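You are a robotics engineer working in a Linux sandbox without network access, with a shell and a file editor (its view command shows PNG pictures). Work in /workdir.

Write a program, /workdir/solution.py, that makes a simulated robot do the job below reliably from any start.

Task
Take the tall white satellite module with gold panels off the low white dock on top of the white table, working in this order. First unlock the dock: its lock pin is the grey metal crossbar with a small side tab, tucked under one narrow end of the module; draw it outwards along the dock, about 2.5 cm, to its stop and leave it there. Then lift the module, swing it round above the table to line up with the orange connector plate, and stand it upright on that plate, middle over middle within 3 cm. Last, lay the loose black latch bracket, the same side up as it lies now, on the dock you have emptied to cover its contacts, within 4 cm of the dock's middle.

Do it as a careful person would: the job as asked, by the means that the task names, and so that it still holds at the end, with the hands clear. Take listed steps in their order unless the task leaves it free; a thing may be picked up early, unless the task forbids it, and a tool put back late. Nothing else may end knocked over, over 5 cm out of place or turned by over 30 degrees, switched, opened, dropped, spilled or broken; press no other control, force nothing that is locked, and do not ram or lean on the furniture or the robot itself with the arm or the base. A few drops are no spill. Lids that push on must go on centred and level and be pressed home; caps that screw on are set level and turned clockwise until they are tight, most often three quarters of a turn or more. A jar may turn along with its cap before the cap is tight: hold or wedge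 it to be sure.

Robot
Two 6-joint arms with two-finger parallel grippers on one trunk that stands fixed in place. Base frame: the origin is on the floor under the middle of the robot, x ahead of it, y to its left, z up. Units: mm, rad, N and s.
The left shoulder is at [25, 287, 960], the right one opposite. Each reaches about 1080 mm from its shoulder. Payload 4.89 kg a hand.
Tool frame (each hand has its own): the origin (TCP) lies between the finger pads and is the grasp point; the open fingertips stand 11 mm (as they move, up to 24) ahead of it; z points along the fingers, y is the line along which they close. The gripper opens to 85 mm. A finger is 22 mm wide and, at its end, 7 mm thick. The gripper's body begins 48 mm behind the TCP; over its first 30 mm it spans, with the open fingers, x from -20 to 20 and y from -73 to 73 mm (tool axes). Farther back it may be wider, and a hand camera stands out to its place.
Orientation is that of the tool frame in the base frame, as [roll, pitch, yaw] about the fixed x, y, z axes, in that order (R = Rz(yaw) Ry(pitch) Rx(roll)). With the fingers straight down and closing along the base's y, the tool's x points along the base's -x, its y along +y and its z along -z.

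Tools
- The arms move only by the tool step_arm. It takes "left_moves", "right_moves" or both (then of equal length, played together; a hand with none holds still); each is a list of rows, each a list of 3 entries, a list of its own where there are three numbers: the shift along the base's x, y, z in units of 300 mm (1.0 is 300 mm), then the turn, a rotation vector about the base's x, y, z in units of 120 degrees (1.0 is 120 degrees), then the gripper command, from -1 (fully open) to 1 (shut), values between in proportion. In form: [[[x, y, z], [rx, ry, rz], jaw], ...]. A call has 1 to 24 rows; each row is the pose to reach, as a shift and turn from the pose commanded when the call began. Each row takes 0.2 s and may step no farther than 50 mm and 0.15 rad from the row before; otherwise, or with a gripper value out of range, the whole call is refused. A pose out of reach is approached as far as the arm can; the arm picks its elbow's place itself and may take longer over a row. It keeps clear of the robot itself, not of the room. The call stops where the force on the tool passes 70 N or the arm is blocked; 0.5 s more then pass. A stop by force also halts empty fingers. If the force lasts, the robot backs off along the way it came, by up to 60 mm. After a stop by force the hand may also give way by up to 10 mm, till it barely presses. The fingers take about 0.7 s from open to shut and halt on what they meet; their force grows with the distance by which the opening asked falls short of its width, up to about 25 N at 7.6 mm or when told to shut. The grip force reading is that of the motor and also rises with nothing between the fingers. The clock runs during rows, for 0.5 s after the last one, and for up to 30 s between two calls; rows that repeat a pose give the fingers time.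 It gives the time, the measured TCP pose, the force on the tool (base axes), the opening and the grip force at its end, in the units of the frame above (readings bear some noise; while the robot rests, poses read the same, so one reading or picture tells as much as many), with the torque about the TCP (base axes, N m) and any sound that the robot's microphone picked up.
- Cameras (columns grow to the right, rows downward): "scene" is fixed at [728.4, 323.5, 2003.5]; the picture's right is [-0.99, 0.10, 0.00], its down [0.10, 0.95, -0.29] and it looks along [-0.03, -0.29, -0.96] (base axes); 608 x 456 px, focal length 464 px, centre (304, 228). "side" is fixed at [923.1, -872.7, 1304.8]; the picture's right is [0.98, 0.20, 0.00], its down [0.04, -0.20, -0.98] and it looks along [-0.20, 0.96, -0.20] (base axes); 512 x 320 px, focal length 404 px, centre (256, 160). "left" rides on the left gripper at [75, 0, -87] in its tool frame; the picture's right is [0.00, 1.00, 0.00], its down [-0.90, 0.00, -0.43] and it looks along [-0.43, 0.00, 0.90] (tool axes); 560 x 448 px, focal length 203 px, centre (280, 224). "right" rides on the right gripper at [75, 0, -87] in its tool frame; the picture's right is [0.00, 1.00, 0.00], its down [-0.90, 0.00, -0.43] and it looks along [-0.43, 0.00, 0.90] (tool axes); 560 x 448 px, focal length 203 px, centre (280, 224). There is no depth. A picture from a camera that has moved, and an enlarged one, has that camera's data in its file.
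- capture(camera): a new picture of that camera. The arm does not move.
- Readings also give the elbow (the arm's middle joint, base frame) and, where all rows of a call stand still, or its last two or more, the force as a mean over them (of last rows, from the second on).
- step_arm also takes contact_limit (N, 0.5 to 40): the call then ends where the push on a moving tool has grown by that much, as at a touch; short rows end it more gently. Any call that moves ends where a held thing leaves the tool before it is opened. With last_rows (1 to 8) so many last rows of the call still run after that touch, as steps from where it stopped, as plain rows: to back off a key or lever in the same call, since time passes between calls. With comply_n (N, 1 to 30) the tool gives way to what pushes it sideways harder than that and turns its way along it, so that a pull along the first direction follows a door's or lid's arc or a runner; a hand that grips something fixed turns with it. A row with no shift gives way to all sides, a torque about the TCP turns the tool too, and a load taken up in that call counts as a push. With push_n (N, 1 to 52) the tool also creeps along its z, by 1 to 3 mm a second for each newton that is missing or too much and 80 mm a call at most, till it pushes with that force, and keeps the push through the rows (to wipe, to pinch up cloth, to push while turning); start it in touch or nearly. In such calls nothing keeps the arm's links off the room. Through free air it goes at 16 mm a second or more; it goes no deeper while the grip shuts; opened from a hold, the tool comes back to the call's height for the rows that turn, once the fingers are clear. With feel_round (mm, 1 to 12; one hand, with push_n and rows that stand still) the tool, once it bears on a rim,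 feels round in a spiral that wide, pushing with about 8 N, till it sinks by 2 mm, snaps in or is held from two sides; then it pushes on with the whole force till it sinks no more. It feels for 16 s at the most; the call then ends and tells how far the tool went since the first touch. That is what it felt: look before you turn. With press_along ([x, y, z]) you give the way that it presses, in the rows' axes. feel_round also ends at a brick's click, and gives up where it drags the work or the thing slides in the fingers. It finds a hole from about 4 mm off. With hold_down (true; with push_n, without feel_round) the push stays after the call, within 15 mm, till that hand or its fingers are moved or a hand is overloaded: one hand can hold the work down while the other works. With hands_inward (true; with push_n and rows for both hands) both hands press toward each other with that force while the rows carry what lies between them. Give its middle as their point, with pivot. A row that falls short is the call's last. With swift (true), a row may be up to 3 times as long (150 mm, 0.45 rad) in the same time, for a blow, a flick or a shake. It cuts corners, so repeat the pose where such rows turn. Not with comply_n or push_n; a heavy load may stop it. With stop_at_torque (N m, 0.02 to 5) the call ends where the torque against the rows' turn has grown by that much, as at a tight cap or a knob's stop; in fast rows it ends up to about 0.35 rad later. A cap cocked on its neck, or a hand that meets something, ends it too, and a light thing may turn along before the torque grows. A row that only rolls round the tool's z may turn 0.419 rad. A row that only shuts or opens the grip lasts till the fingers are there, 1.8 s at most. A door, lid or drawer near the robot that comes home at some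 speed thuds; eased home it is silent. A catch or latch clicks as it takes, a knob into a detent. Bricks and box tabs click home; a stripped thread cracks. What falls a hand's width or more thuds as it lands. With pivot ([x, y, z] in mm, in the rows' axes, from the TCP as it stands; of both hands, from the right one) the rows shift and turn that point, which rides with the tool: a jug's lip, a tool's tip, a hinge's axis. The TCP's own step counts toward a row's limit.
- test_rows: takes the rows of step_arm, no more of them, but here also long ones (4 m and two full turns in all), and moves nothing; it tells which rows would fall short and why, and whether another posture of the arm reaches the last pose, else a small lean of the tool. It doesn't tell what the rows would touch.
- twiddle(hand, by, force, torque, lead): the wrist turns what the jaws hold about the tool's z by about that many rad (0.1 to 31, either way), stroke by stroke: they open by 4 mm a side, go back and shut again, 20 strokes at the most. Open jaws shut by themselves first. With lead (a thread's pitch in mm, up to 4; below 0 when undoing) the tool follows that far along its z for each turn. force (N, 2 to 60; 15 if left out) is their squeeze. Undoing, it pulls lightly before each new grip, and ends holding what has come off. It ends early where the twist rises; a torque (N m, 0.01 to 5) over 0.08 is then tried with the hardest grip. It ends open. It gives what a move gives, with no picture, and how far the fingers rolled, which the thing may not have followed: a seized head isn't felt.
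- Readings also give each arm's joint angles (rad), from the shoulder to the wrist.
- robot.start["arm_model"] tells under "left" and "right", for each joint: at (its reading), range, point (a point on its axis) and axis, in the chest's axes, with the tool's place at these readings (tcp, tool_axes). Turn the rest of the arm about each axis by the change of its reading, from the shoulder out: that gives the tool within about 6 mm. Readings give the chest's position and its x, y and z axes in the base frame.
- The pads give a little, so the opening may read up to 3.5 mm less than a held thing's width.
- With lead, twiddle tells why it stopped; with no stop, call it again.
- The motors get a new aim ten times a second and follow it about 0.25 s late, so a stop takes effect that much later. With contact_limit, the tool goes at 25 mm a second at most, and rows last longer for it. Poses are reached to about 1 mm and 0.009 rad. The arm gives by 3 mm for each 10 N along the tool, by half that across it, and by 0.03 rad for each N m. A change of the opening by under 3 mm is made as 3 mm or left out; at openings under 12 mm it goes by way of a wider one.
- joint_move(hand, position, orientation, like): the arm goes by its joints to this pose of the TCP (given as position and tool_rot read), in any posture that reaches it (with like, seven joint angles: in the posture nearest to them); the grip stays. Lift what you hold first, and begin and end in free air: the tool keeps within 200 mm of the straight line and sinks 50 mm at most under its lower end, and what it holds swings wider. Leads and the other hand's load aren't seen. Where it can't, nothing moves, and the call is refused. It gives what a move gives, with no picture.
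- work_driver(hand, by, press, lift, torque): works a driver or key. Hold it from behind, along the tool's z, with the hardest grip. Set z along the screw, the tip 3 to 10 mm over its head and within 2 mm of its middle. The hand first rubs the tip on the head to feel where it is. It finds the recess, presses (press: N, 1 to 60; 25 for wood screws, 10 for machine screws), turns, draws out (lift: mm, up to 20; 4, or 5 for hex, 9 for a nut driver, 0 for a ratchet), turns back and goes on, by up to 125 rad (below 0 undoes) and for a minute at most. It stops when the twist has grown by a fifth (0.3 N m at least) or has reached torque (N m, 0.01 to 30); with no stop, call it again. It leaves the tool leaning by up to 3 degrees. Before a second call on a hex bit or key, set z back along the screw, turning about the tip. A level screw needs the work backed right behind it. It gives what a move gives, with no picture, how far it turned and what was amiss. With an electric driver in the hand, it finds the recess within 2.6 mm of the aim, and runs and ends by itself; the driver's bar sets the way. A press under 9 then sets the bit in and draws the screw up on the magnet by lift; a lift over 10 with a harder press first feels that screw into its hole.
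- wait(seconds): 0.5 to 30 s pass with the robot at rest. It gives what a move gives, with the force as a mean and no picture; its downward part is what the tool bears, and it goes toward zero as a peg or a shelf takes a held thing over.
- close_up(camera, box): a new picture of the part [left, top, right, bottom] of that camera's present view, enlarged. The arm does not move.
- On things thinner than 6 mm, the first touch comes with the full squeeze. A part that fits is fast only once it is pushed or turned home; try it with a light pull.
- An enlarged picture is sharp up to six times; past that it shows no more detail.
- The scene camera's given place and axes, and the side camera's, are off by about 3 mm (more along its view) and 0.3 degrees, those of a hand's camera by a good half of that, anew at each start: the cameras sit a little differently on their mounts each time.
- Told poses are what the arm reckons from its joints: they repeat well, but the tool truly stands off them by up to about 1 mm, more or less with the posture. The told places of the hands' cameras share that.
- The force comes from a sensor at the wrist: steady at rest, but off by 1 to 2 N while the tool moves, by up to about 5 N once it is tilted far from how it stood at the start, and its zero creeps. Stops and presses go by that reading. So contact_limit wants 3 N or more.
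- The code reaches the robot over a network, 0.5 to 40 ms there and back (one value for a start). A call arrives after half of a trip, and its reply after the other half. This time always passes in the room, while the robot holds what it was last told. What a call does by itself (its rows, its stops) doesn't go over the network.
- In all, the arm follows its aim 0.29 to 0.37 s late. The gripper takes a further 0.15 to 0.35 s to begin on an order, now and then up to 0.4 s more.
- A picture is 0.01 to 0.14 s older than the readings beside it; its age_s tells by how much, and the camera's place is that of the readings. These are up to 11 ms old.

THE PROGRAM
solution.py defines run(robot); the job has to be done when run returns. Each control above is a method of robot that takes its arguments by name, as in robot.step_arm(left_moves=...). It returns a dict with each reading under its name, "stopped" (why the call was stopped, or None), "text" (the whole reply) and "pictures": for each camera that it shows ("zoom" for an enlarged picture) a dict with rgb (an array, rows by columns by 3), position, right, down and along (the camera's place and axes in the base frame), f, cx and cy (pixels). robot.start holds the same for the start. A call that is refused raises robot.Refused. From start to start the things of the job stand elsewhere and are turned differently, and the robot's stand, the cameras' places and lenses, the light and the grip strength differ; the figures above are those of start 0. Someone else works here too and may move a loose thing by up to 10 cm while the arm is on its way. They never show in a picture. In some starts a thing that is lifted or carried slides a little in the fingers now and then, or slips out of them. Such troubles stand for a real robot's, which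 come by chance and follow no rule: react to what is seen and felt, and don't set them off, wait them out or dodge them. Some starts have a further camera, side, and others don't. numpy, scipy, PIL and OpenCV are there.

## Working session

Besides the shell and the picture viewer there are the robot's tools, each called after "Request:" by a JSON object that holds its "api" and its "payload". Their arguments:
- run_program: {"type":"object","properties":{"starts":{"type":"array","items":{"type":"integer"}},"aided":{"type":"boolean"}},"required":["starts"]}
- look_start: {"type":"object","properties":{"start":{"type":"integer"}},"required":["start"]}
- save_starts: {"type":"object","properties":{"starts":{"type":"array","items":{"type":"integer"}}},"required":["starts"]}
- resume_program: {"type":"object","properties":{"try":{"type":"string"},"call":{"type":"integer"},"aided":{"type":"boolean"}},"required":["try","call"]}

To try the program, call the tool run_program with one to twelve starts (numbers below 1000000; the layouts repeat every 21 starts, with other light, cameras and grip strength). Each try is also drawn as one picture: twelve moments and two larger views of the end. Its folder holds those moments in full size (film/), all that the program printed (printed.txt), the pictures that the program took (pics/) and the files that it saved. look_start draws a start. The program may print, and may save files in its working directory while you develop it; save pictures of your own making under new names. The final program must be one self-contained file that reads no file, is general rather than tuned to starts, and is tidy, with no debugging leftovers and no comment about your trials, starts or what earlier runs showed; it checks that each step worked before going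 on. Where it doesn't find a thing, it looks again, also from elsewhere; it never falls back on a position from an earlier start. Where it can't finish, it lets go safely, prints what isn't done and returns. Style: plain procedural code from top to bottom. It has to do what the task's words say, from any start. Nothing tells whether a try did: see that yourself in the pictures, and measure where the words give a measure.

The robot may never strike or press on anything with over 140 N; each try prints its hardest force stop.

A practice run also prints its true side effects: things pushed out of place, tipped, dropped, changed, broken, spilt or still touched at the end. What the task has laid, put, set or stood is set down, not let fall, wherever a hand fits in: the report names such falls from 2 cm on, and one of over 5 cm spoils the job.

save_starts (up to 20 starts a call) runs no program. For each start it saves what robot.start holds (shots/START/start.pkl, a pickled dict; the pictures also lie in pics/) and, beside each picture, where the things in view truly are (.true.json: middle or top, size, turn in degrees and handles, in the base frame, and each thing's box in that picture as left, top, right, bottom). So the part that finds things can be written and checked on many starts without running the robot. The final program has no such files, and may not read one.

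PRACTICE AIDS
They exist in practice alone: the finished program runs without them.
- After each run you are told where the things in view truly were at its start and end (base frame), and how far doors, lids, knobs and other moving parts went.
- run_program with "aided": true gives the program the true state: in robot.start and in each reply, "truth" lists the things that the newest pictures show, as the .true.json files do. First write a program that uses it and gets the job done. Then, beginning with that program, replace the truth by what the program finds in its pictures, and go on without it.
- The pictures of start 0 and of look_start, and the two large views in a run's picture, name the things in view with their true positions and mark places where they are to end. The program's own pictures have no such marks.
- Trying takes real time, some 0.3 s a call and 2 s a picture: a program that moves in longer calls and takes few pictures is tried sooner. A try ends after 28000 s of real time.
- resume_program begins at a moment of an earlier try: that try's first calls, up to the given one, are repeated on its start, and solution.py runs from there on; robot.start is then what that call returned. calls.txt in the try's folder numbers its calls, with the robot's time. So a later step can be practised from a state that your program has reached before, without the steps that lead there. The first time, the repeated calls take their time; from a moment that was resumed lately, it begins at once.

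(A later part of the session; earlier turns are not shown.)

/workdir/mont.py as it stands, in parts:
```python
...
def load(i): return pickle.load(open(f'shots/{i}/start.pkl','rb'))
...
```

View /workdir/v/scene0.png

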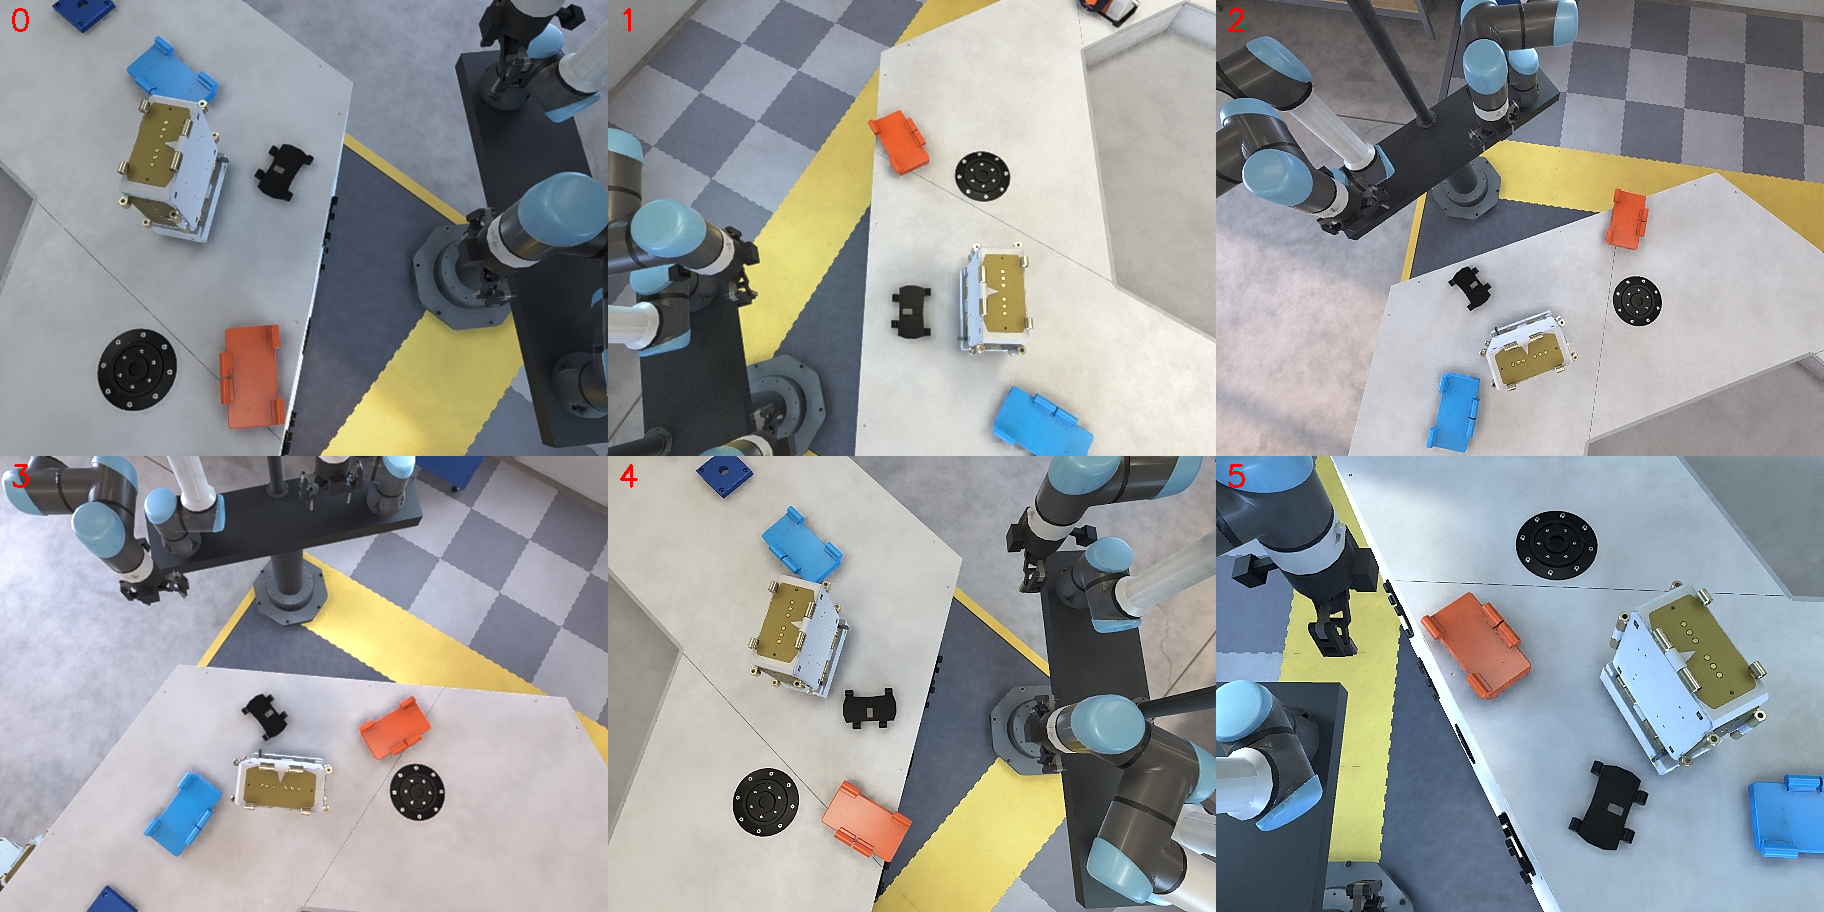

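View /workdir/v/scene1.png

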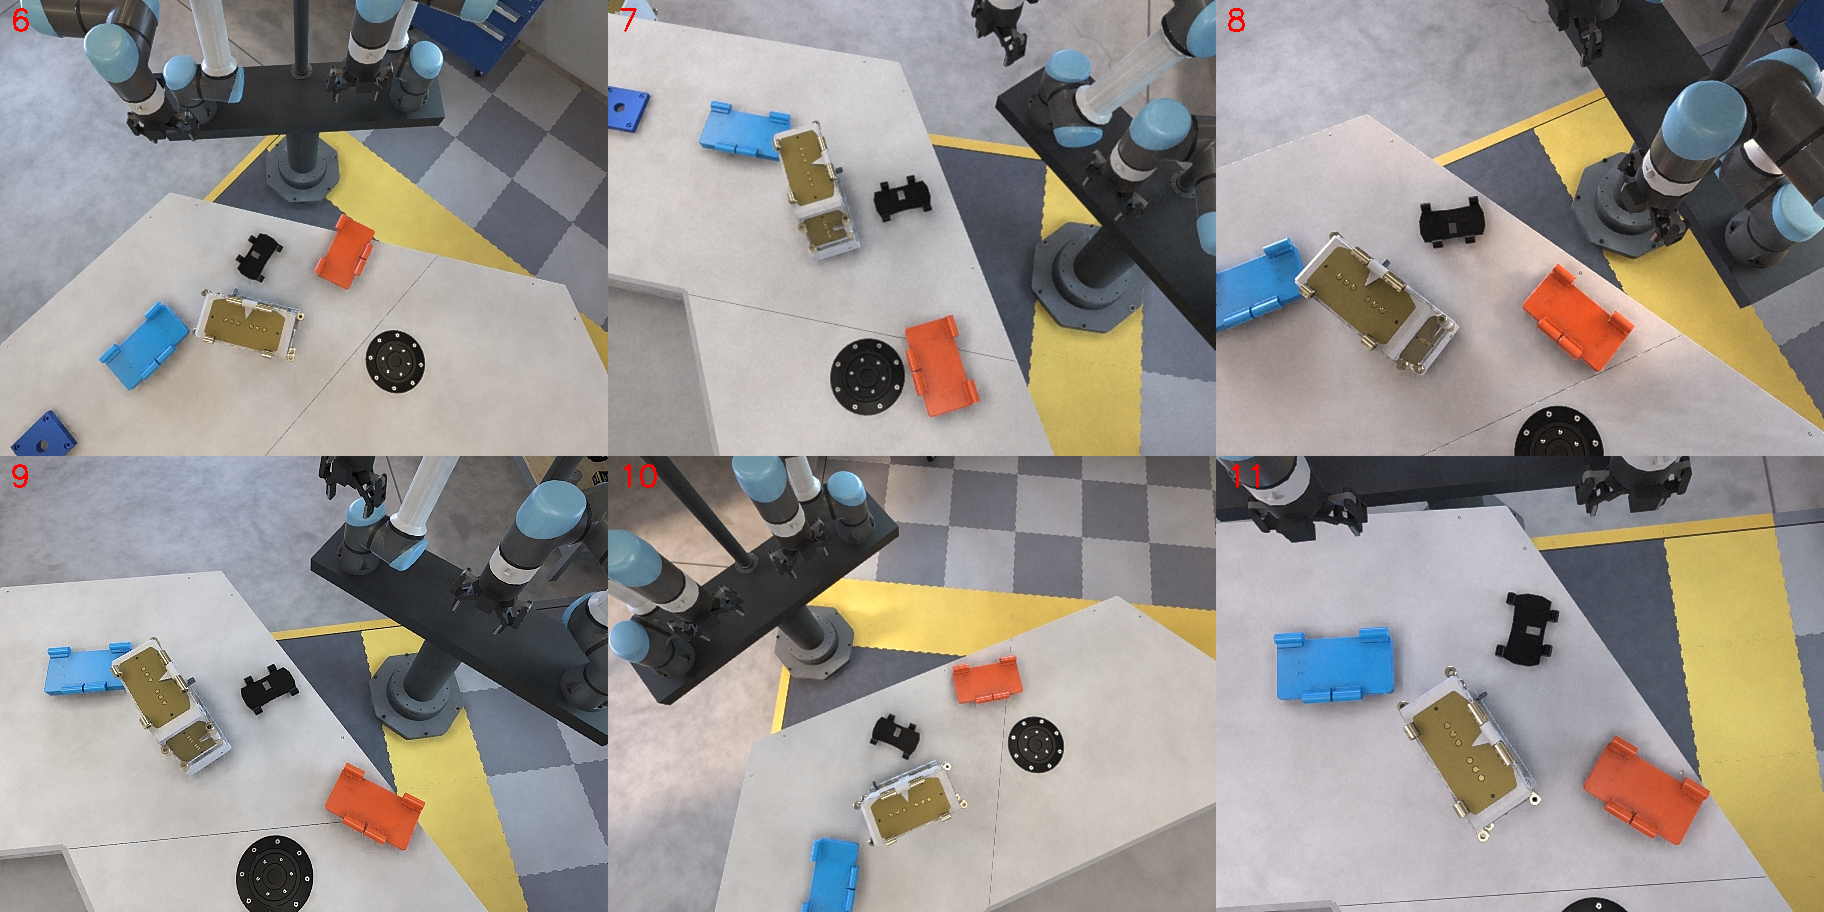

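View /workdir/v/scene2.png

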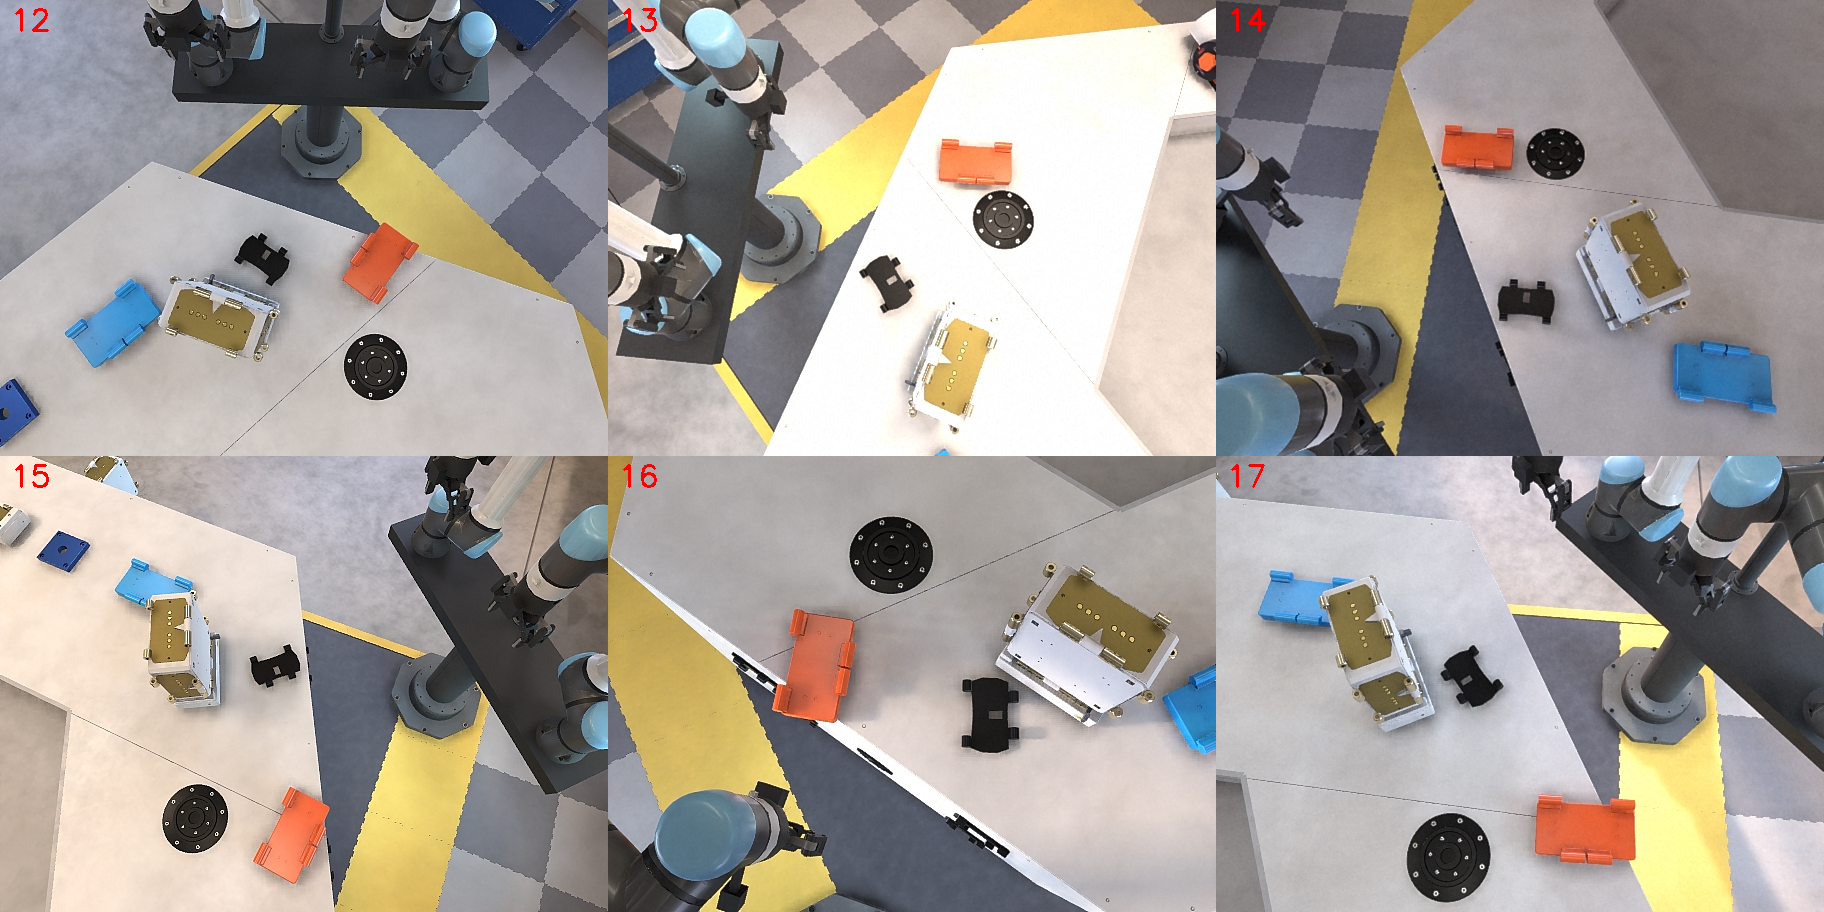

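```bash
cd /workdir; cat > solution.py <<'E'
import numpy as np, pickle
def run(robot):
    T={t['name']:t for t in robot.start['truth']} if isinstance(robot.start.get('truth'),list) else robot.start.get('truth')
    print(T)
    def box(cam,c,r):
        p=robot.start['pictures'][cam]
        d=np.array(c)-p['position']; z=d@p['along']
        u=p['cx']+p['f']*(d@p['right'])/z; v=p['cy']+p['f']*(d@p['down'])/z
        s=p['f']*r/z
        return [int(u-s),int(v-s*.75),int(u+s),int(v+s*.75)]
    for cam in('side','scene'):
        for c,r in (([963,-118,1085],260),([930,-175,985],120),([963,-118,1210],150),([738,-164,930],120),([848,316,942],170)):
            try:
                o=robot.close_up(camera=cam,box=box(cam,c,r))
                z=o['pictures']['zoom']; print(z['rgb'].shape,z['f'],z['cx'],z['cy'],list(o))
            except Exception as e: print(e)
E
```

```text
(no output)
```

Request:
{"api": "run_program", "payload": {"starts": [0], "aided": true}}

```text
start 0: the program ran to its end; ended at 0 s after 10 calls; force stops 0; side effects: none; picture: runs/003_start0/film.png
truly, at the start (base frame, mm): corner dock lock pin middle [930.0, -175.0, 985.0], slid to 26.0 (shut 0.0, open 26.0); satellite module middle [963.0, -118.0, 1100.0], turned -107.0 degrees; spare connector plate middle [848.0, 316.0, 942.0], turned -91.0 degrees; small latch bracket middle [738.0, -164.0, 930.0], turned 56.0 degrees; corner dock middle [963.0, -118.0, 956.0], turned -107.0 degrees
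truly, at the end (base frame, mm): corner dock lock pin middle [930.0, -175.0, 985.0], slid to 26.0 (shut 0.0, open 26.0); satellite module middle [963.0, -118.0, 1100.0], turned -107.0 degrees; spare connector plate middle [848.0, 316.0, 942.0], turned -91.0 degrees; small latch bracket middle [738.0, -164.0, 930.0], turned 56.0 degrees; corner dock middle [963.0, -118.0, 956.0], turned -107.0 degrees
truly, parts that move: corner dock lock pin slides from 0 (shut) to 26 (open) mm: 26 at the start, 26 to 26 on the way, 26 at the end
{'corner dock lock pin': {'name': 'corner dock lock pin', 'centre': [930.0, -175.0, 985.0], 'handles': [[872.0, -178.0, 992.0]], 'moves': 'slides', 'axis': [0.3, 0.95, 0.0], 'now': 26.0, 'shut_open': [0.0, 26.0]}, 'satellite module': {'name': 'satellite module', 'centre': [963.0, -118.0, 1100.0], 'size': [250.0, 110.0, 250.0], 'yaw': -107.0, 'tilt': 0, 'foot_top_z': [975.0, 1225.0]}, 'spare connector plate': {'name': 'spare connector plate', 'centre': [848.0, 316.0, 942.0], 'size': [208.0, 133.0, 45.0], 'yaw': -91.0, 'tilt': 0, 'foot_top_z': [920.0, 964.0]}, 'small latch bracket': {'name': 'small latch bracket', 'centre': [738.0, -164.0, 930.0], 'size': [148.0, 111.0, 21.0], 'yaw': 56.0, 'tilt': 0, 'foot_top_z': [920.0, 940.0]}, 'corner dock': {'name': 'corner dock', 'centre': [963.0, -118.0, 956.0], 'size': [220.0, 124.0, 73.0], 'yaw': -107.0, 'tilt': 0, 'foot_top_z': [920.0, 993.0]}}
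(320, 512, 3) 624.9 116.3 105.1 ['stopped', 'text', '1.55 times; it has an f, cx and cy of its own', 'truth', 'pictures']
(320, 512, 3) 1306.6 -5.8 -151.9 ['stopped', 'text', '3.23 times; it has an f, cx and cy of its own', 'truth', 'pictures']
(320, 512, 3) 1051.7 -15.9 239.3 ['stopped', 'text', '2.60 times; it has an f, cx and cy of its own', 'truth', 'pictures']
(320, 512, 3) 1421.5 326.3 -232.1 ['stopped', 'text', '3.52 times; it has an f, cx and cy of its own', 'truth', 'pictures']
(320, 512, 3) 1540.0 50.3 15.2 ['stopped', 'text', '3.81 times; it has an f, cx and cy of its own', 'truth', 'pictures']
(456, 608, 3) 1162.8 629.7 380.8 ['stopped', 'text', '2.51 times; it has an f, cx and cy of its own', 'truth', 'pictures']
(456, 608, 3) 2821.6 948.5 632.3 ['stopped', 'text', '6.08 times; it has an f, cx and cy of its own', 'truth', 'pictures']
(456, 608, 3) 1774.6 868.0 566.4 ['stopped', 'text', '3.82 times; it has an f, cx and cy of its own', 'truth', 'pictures']
(456, 608, 3) 2970.1 460.8 615.2 ['stopped', 'text', '6.40 times; it has an f, cx and cy of its own', 'truth', 'pictures']
(456, 608, 3) 1808.7 520.3 -327.4 ['stopped', 'text', '3.90 times; it has an f, cx and cy of its own', 'truth', 'pictures']
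```

```bash
cd /workdir; ls runs/003_start0 runs/003_start0/pics; cat runs/003_start0/calls.txt; cat > mm.py <<'E'
import sys,numpy as np
from PIL import Image,ImageDraw
# mm.py out cols scale files...
out,cols,sc=sys.argv[1],int(sys.argv[2]),float(sys.argv[3])
ims=[Image.open(f).convert('RGB') for f in sys.argv[4:]]
ims=[i.resize((int(i.width*sc),int(i.height*sc)),Image.LANCZOS) for i in ims]
for i,f in zip(ims,sys.argv[4:]): ImageDraw.Draw(i).text((3,3),'/'.join(f.split('/')[-3:]),fill=(255,0,0))
w=max(i.width for i in ims);h=max(i.height for i in ims)
M=Image.new('RGB',(w*cols,h*((len(ims)+cols-1)//cols)))
for k,i in enumerate(ims): M.paste(i,(w*(k%cols),h*(k//cols)))
M.save(out)
E
python3 mm.py v/a.png 3 1 runs/003_start0/pics/*zoom*.png
```

```text
runs/003_start0:
calls.txt
film
film.png
pics
printed.txt
solution.py

runs/003_start0/pics:
000_left.json
000_left.png
000_right.json
000_right.png
000_scene.json
000_scene.png
000_side.json
000_side.png
001_zoom.json
001_zoom.png
002_zoom.json
002_zoom.png
003_zoom.json
003_zoom.png
004_zoom.json
004_zoom.png
005_zoom.json
005_zoom.png
006_zoom.json
006_zoom.png
007_zoom.json
007_zoom.png
008_zoom.json
008_zoom.png
009_zoom.json
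009_zoom.png
010_zoom.json
010_zoom.png
1 0.1 s close_up
2 0.1 s close_up
3 0.1 s close_up
4 0.1 s close_up
5 0.2 s close_up
6 0.2 s close_up
7 0.2 s close_up
8 0.2 s close_up
9 0.3 s close_up
10 0.3 s close_up
```

View /workdir/v/a.png

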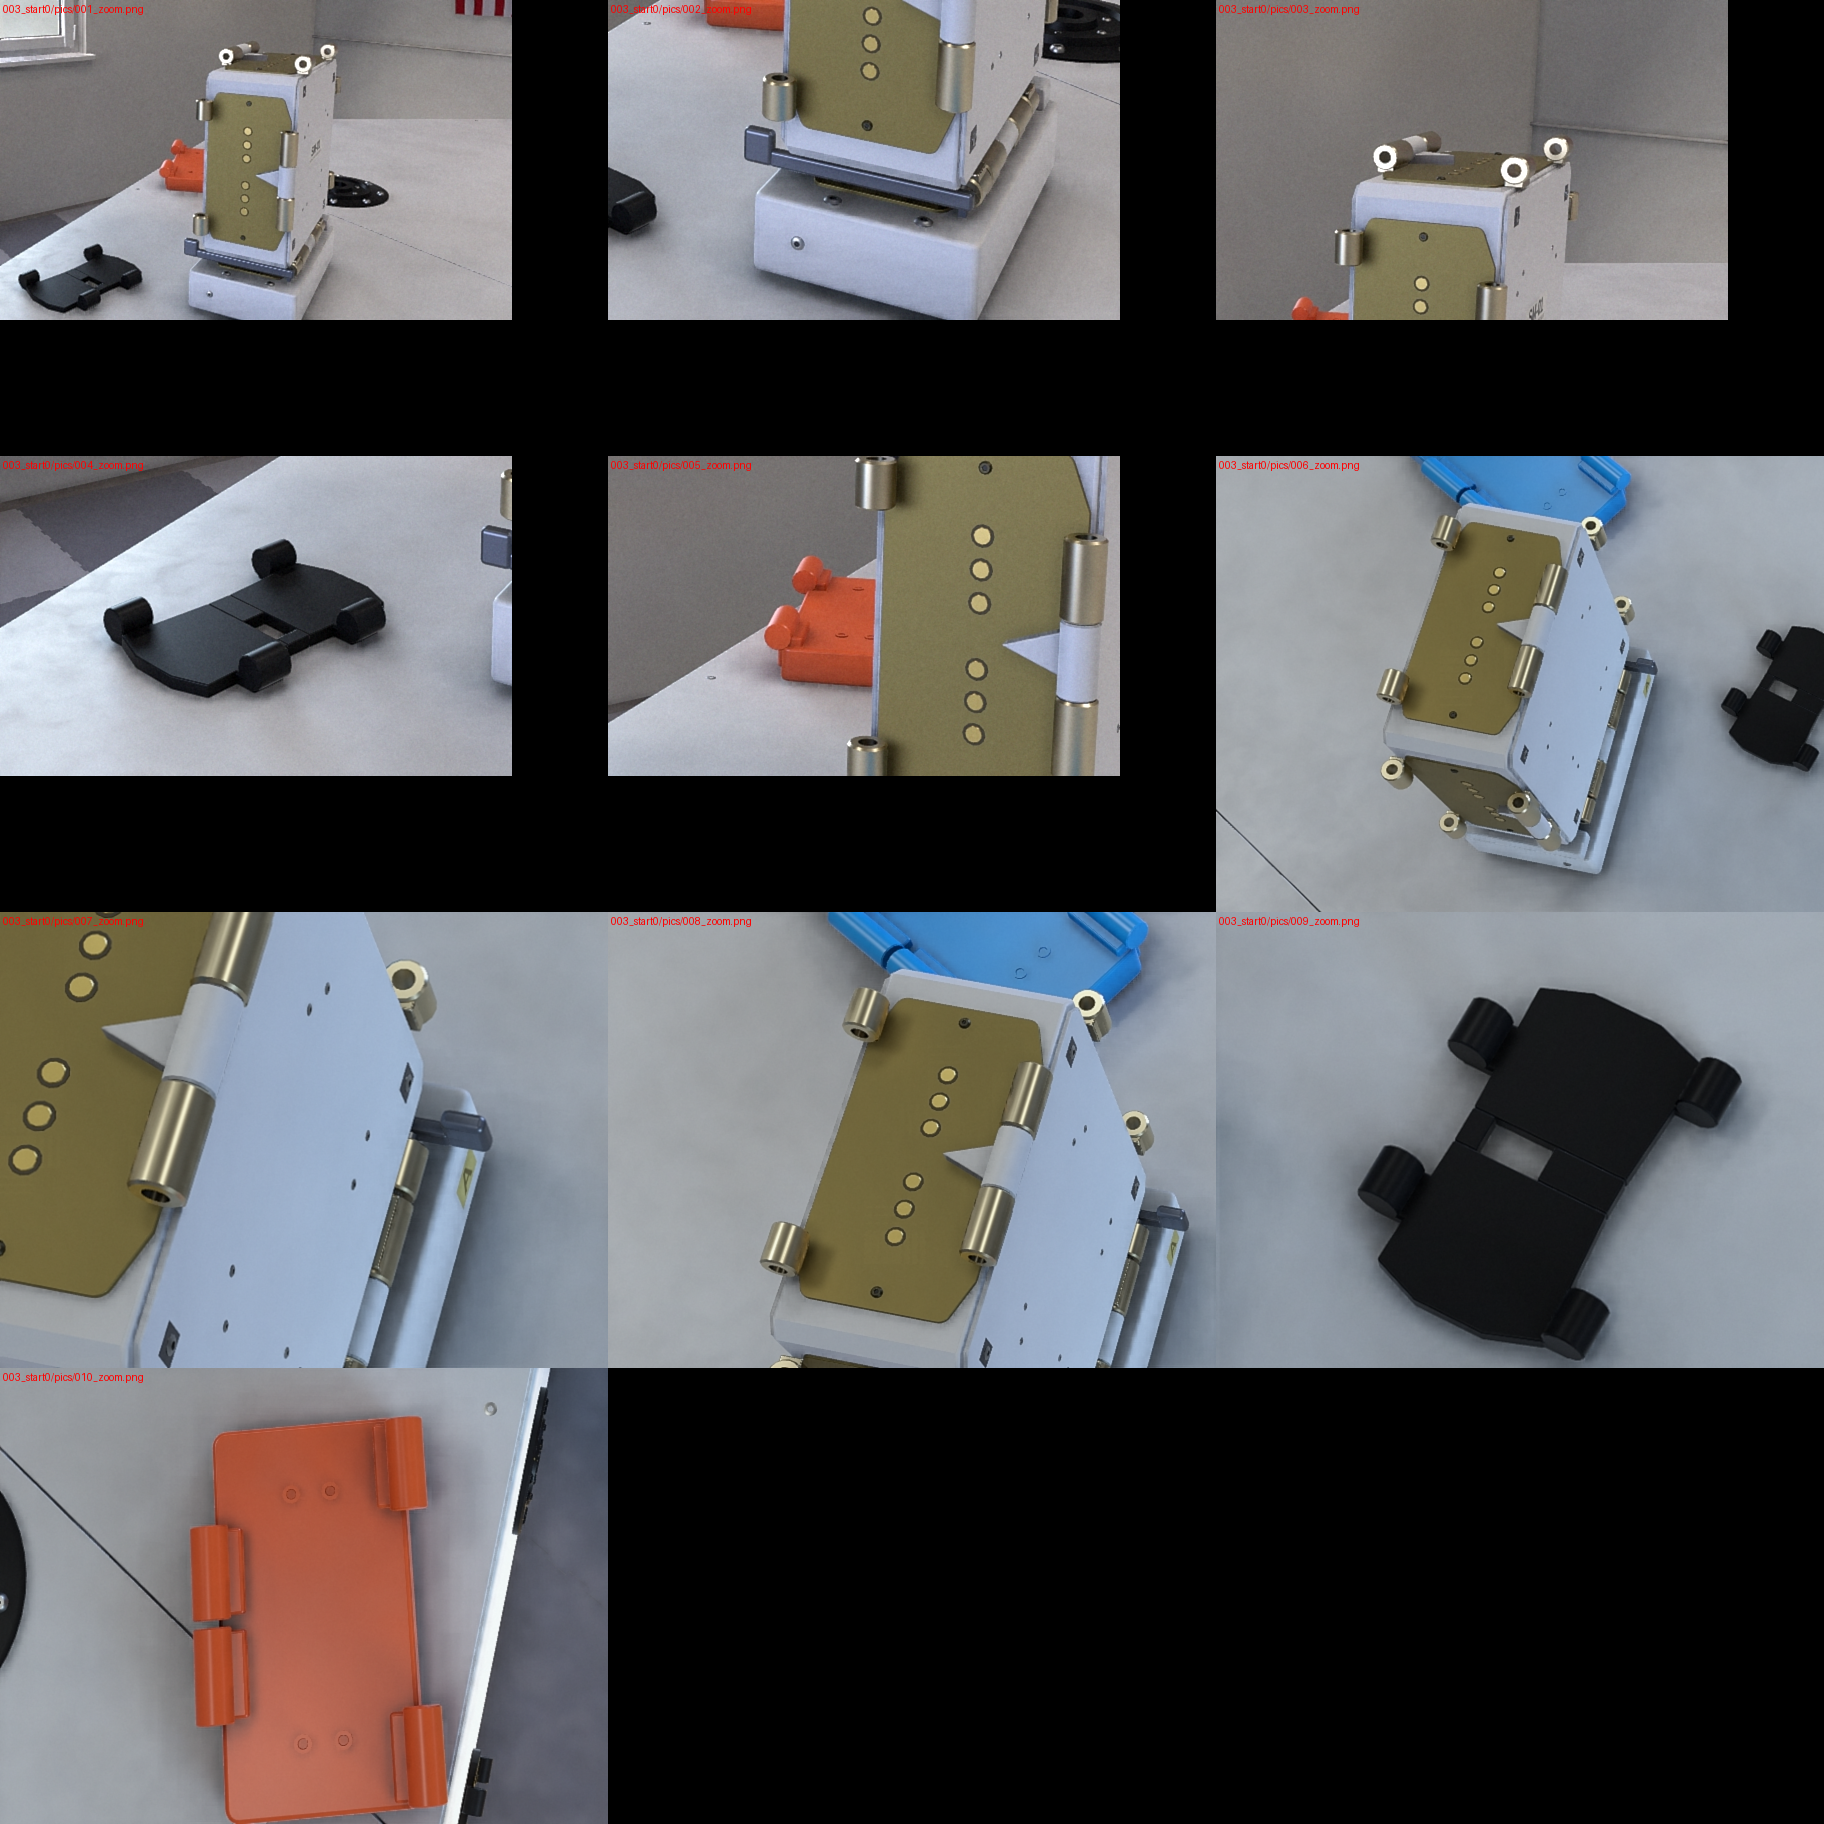

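```bash
cd /workdir; cat > util.py <<'E'
import json,pickle,numpy as np,cv2,glob
from PIL import Image,ImageDraw
def loadpic(f):
    f=f.replace('.png','').replace('.json','')
    j=json.load(open(f+'.json')); p={k:(np.array(v,float) if isinstance(v,list) else v) for k,v in j.items()}
    p['rgb']=np.array(Image.open(f+'.png').convert('RGB')); return p
def proj(p,P):
    d=np.asarray(P,float)-p['position']; z=d@p['along']
    return np.stack([p['cx']+p['f']*(d@p['right'])/z,p['cy']+p['f']*(d@p['down'])/z],-1)
def frame(c,yaw):
    a=np.radians(yaw); R=np.array([[np.cos(a),-np.sin(a),0],[np.sin(a),np.cos(a),0],[0,0,1]])
    return R,np.array([c[0],c[1],0.])
def ortho(p,R,t,axis,val,ra,rb,s=3,grid=10):
    # plane local axis=val; horizontal coordinate a, vertical b (up)
    a=np.arange(ra[0],ra[1],1/s); b=np.arange(rb[1],rb[0],-1/s)
    A,B=np.meshgrid(a,b); V=np.full_like(A,val)
    L=np.stack({2:[A,B,V],1:[A,V,B],0:[V,A,B]}[axis],-1)
    uv=(proj(p,L@R.T+t)-0.5).astype(np.float32)
    im=cv2.remap(p['rgb'],uv[...,0],uv[...,1],cv2.INTER_CUBIC)
    I=Image.fromarray(im); D=ImageDraw.Draw(I,'RGBA')
    if grid:
      for x in range(int(np.ceil(ra[0]/grid))*grid,int(ra[1]),grid):
        D.line([((x-ra[0])*s,0),((x-ra[0])*s,I.height)],fill=(255,0,0,110 if x%50==0 else 35))
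        if x%20==0: D.text(((x-ra[0])*s+1,0),str(x),fill=(255,0,0))
      for y in range(int(np.ceil(rb[0]/grid))*grid,int(rb[1]),grid):
        D.line([(0,(rb[1]-y)*s),(I.width,(rb[1]-y)*s)],fill=(255,0,0,110 if y%50==0 else 35))
        if y%20==0: D.text((0,(rb[1]-y)*s),str(y),fill=(255,0,0))
    return I
def mont(ims,cols,out):
    ims=[Image.fromarray(i) if isinstance(i,np.ndarray) else i for i in ims]
    w=max(i.width for i in ims);h=max(i.height for i in ims)
    M=Image.new('RGB',(w*cols,h*((len(ims)+cols-1)//cols)))
    for k,i in enumerate(ims): M.paste(i,(w*(k%cols),h*(k//cols)))
    M.save(out)
def truth(i):
    T={}
    for f in glob.glob(f'shots/{i}/pics/*.true.json'):
        for t in json.load(open(f))['things']: T[t['name']]=t
    return T
def start(i): return pickle.load(open(f'shots/{i}/start.pkl','rb'))
E
cat > kin.py <<'E'
import numpy as np
from scipy.spatial.transform import Rotation as Ro
from util import *
s=start(0)
for h in ('left','right'):
    m=s['arm_model'][h]
    P=np.array(m['point']);A=np.array(m['axis']);q=np.array(m['at']);tcp=np.array(m['tcp']);T=np.array(m['tool_axes'])
    # undo to zero
    for i in range(6,-1,-1):
        if i==2: continue
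        R=Ro.from_rotvec(-q[i]*A[i]/np.linalg.norm(A[i])).as_matrix()
        P[i+1:]=(P[i+1:]-P[i])@R.T+P[i]; A[i+1:]=A[i+1:]@R.T; tcp=R@(tcp-P[i])+P[i]; T=T@R.T
    print(h);print(P.round(1));print(A.round(3));print(tcp.round(1));print(T.round(3))
E
python3 kin.py
python3 -c "
from util import *
R,t=frame([963,-118],-107.3)
d='runs/003_start0/pics/'
mont([ortho(loadpic(d+'008_zoom'),R,t,2,1206,(-140,140),(-70,70)),ortho(loadpic(d+'006_zoom'),R,t,1,-50,(-140,140),(920,1240),2),ortho(loadpic(d+'001_zoom'),R,t,0,106,(-90,90),(920,1240),2.5),
ortho(loadpic(d+'009_zoom'),*frame([738,-164],56),2,930,(-90,90),(-70,70),4),ortho(loadpic(d+'010_zoom'),*frame([848,316],-91),2,945,(-120,120),(-80,80),3)],2,'v/a.png')"
```

```text
left
[[ 60.  420.    0. ]
 [ 60.  282.    0. ]
 [ 60.  282.    0. ]
 [ 59.9 413.  425. ]
 [ 59.8 413.  817. ]
 [ 59.9 286.  817. ]
 [159.9 186.  817. ]]
[[ 0.  0. -1.]
 [ 0.  1.  0.]
 [ 0.  0.  0.]
 [ 0.  1. -0.]
 [-0. -1.  0.]
 [ 1. -0.  0.]
 [-0.  1. -0.]]
[159.8  43.9 817. ]
[[-1. -0. -0.]
 [ 0. -0. -1.]
 [ 0. -1.  0.]]
right
[[  60.  -420.     0. ]
 [  60.  -282.     0. ]
 [  60.  -282.     0. ]
 [  60.  -413.   425. ]
 [  60.1 -413.   817. ]
 [  60.1 -286.   817. ]
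 [ 160.1 -186.   817. ]]
[[ 0.  0.  1.]
 [-0.  1.  0.]
 [ 0.  0.  0.]
 [-0.  1. -0.]
 [ 0. -1. -0.]
 [-1. -0.  0.]
 [-0.  1. -0.]]
[160.1 -43.9 817. ]
[[-1. -0.  0.]
 [ 0.  0.  1.]
 [-0.  1. -0.]]
```

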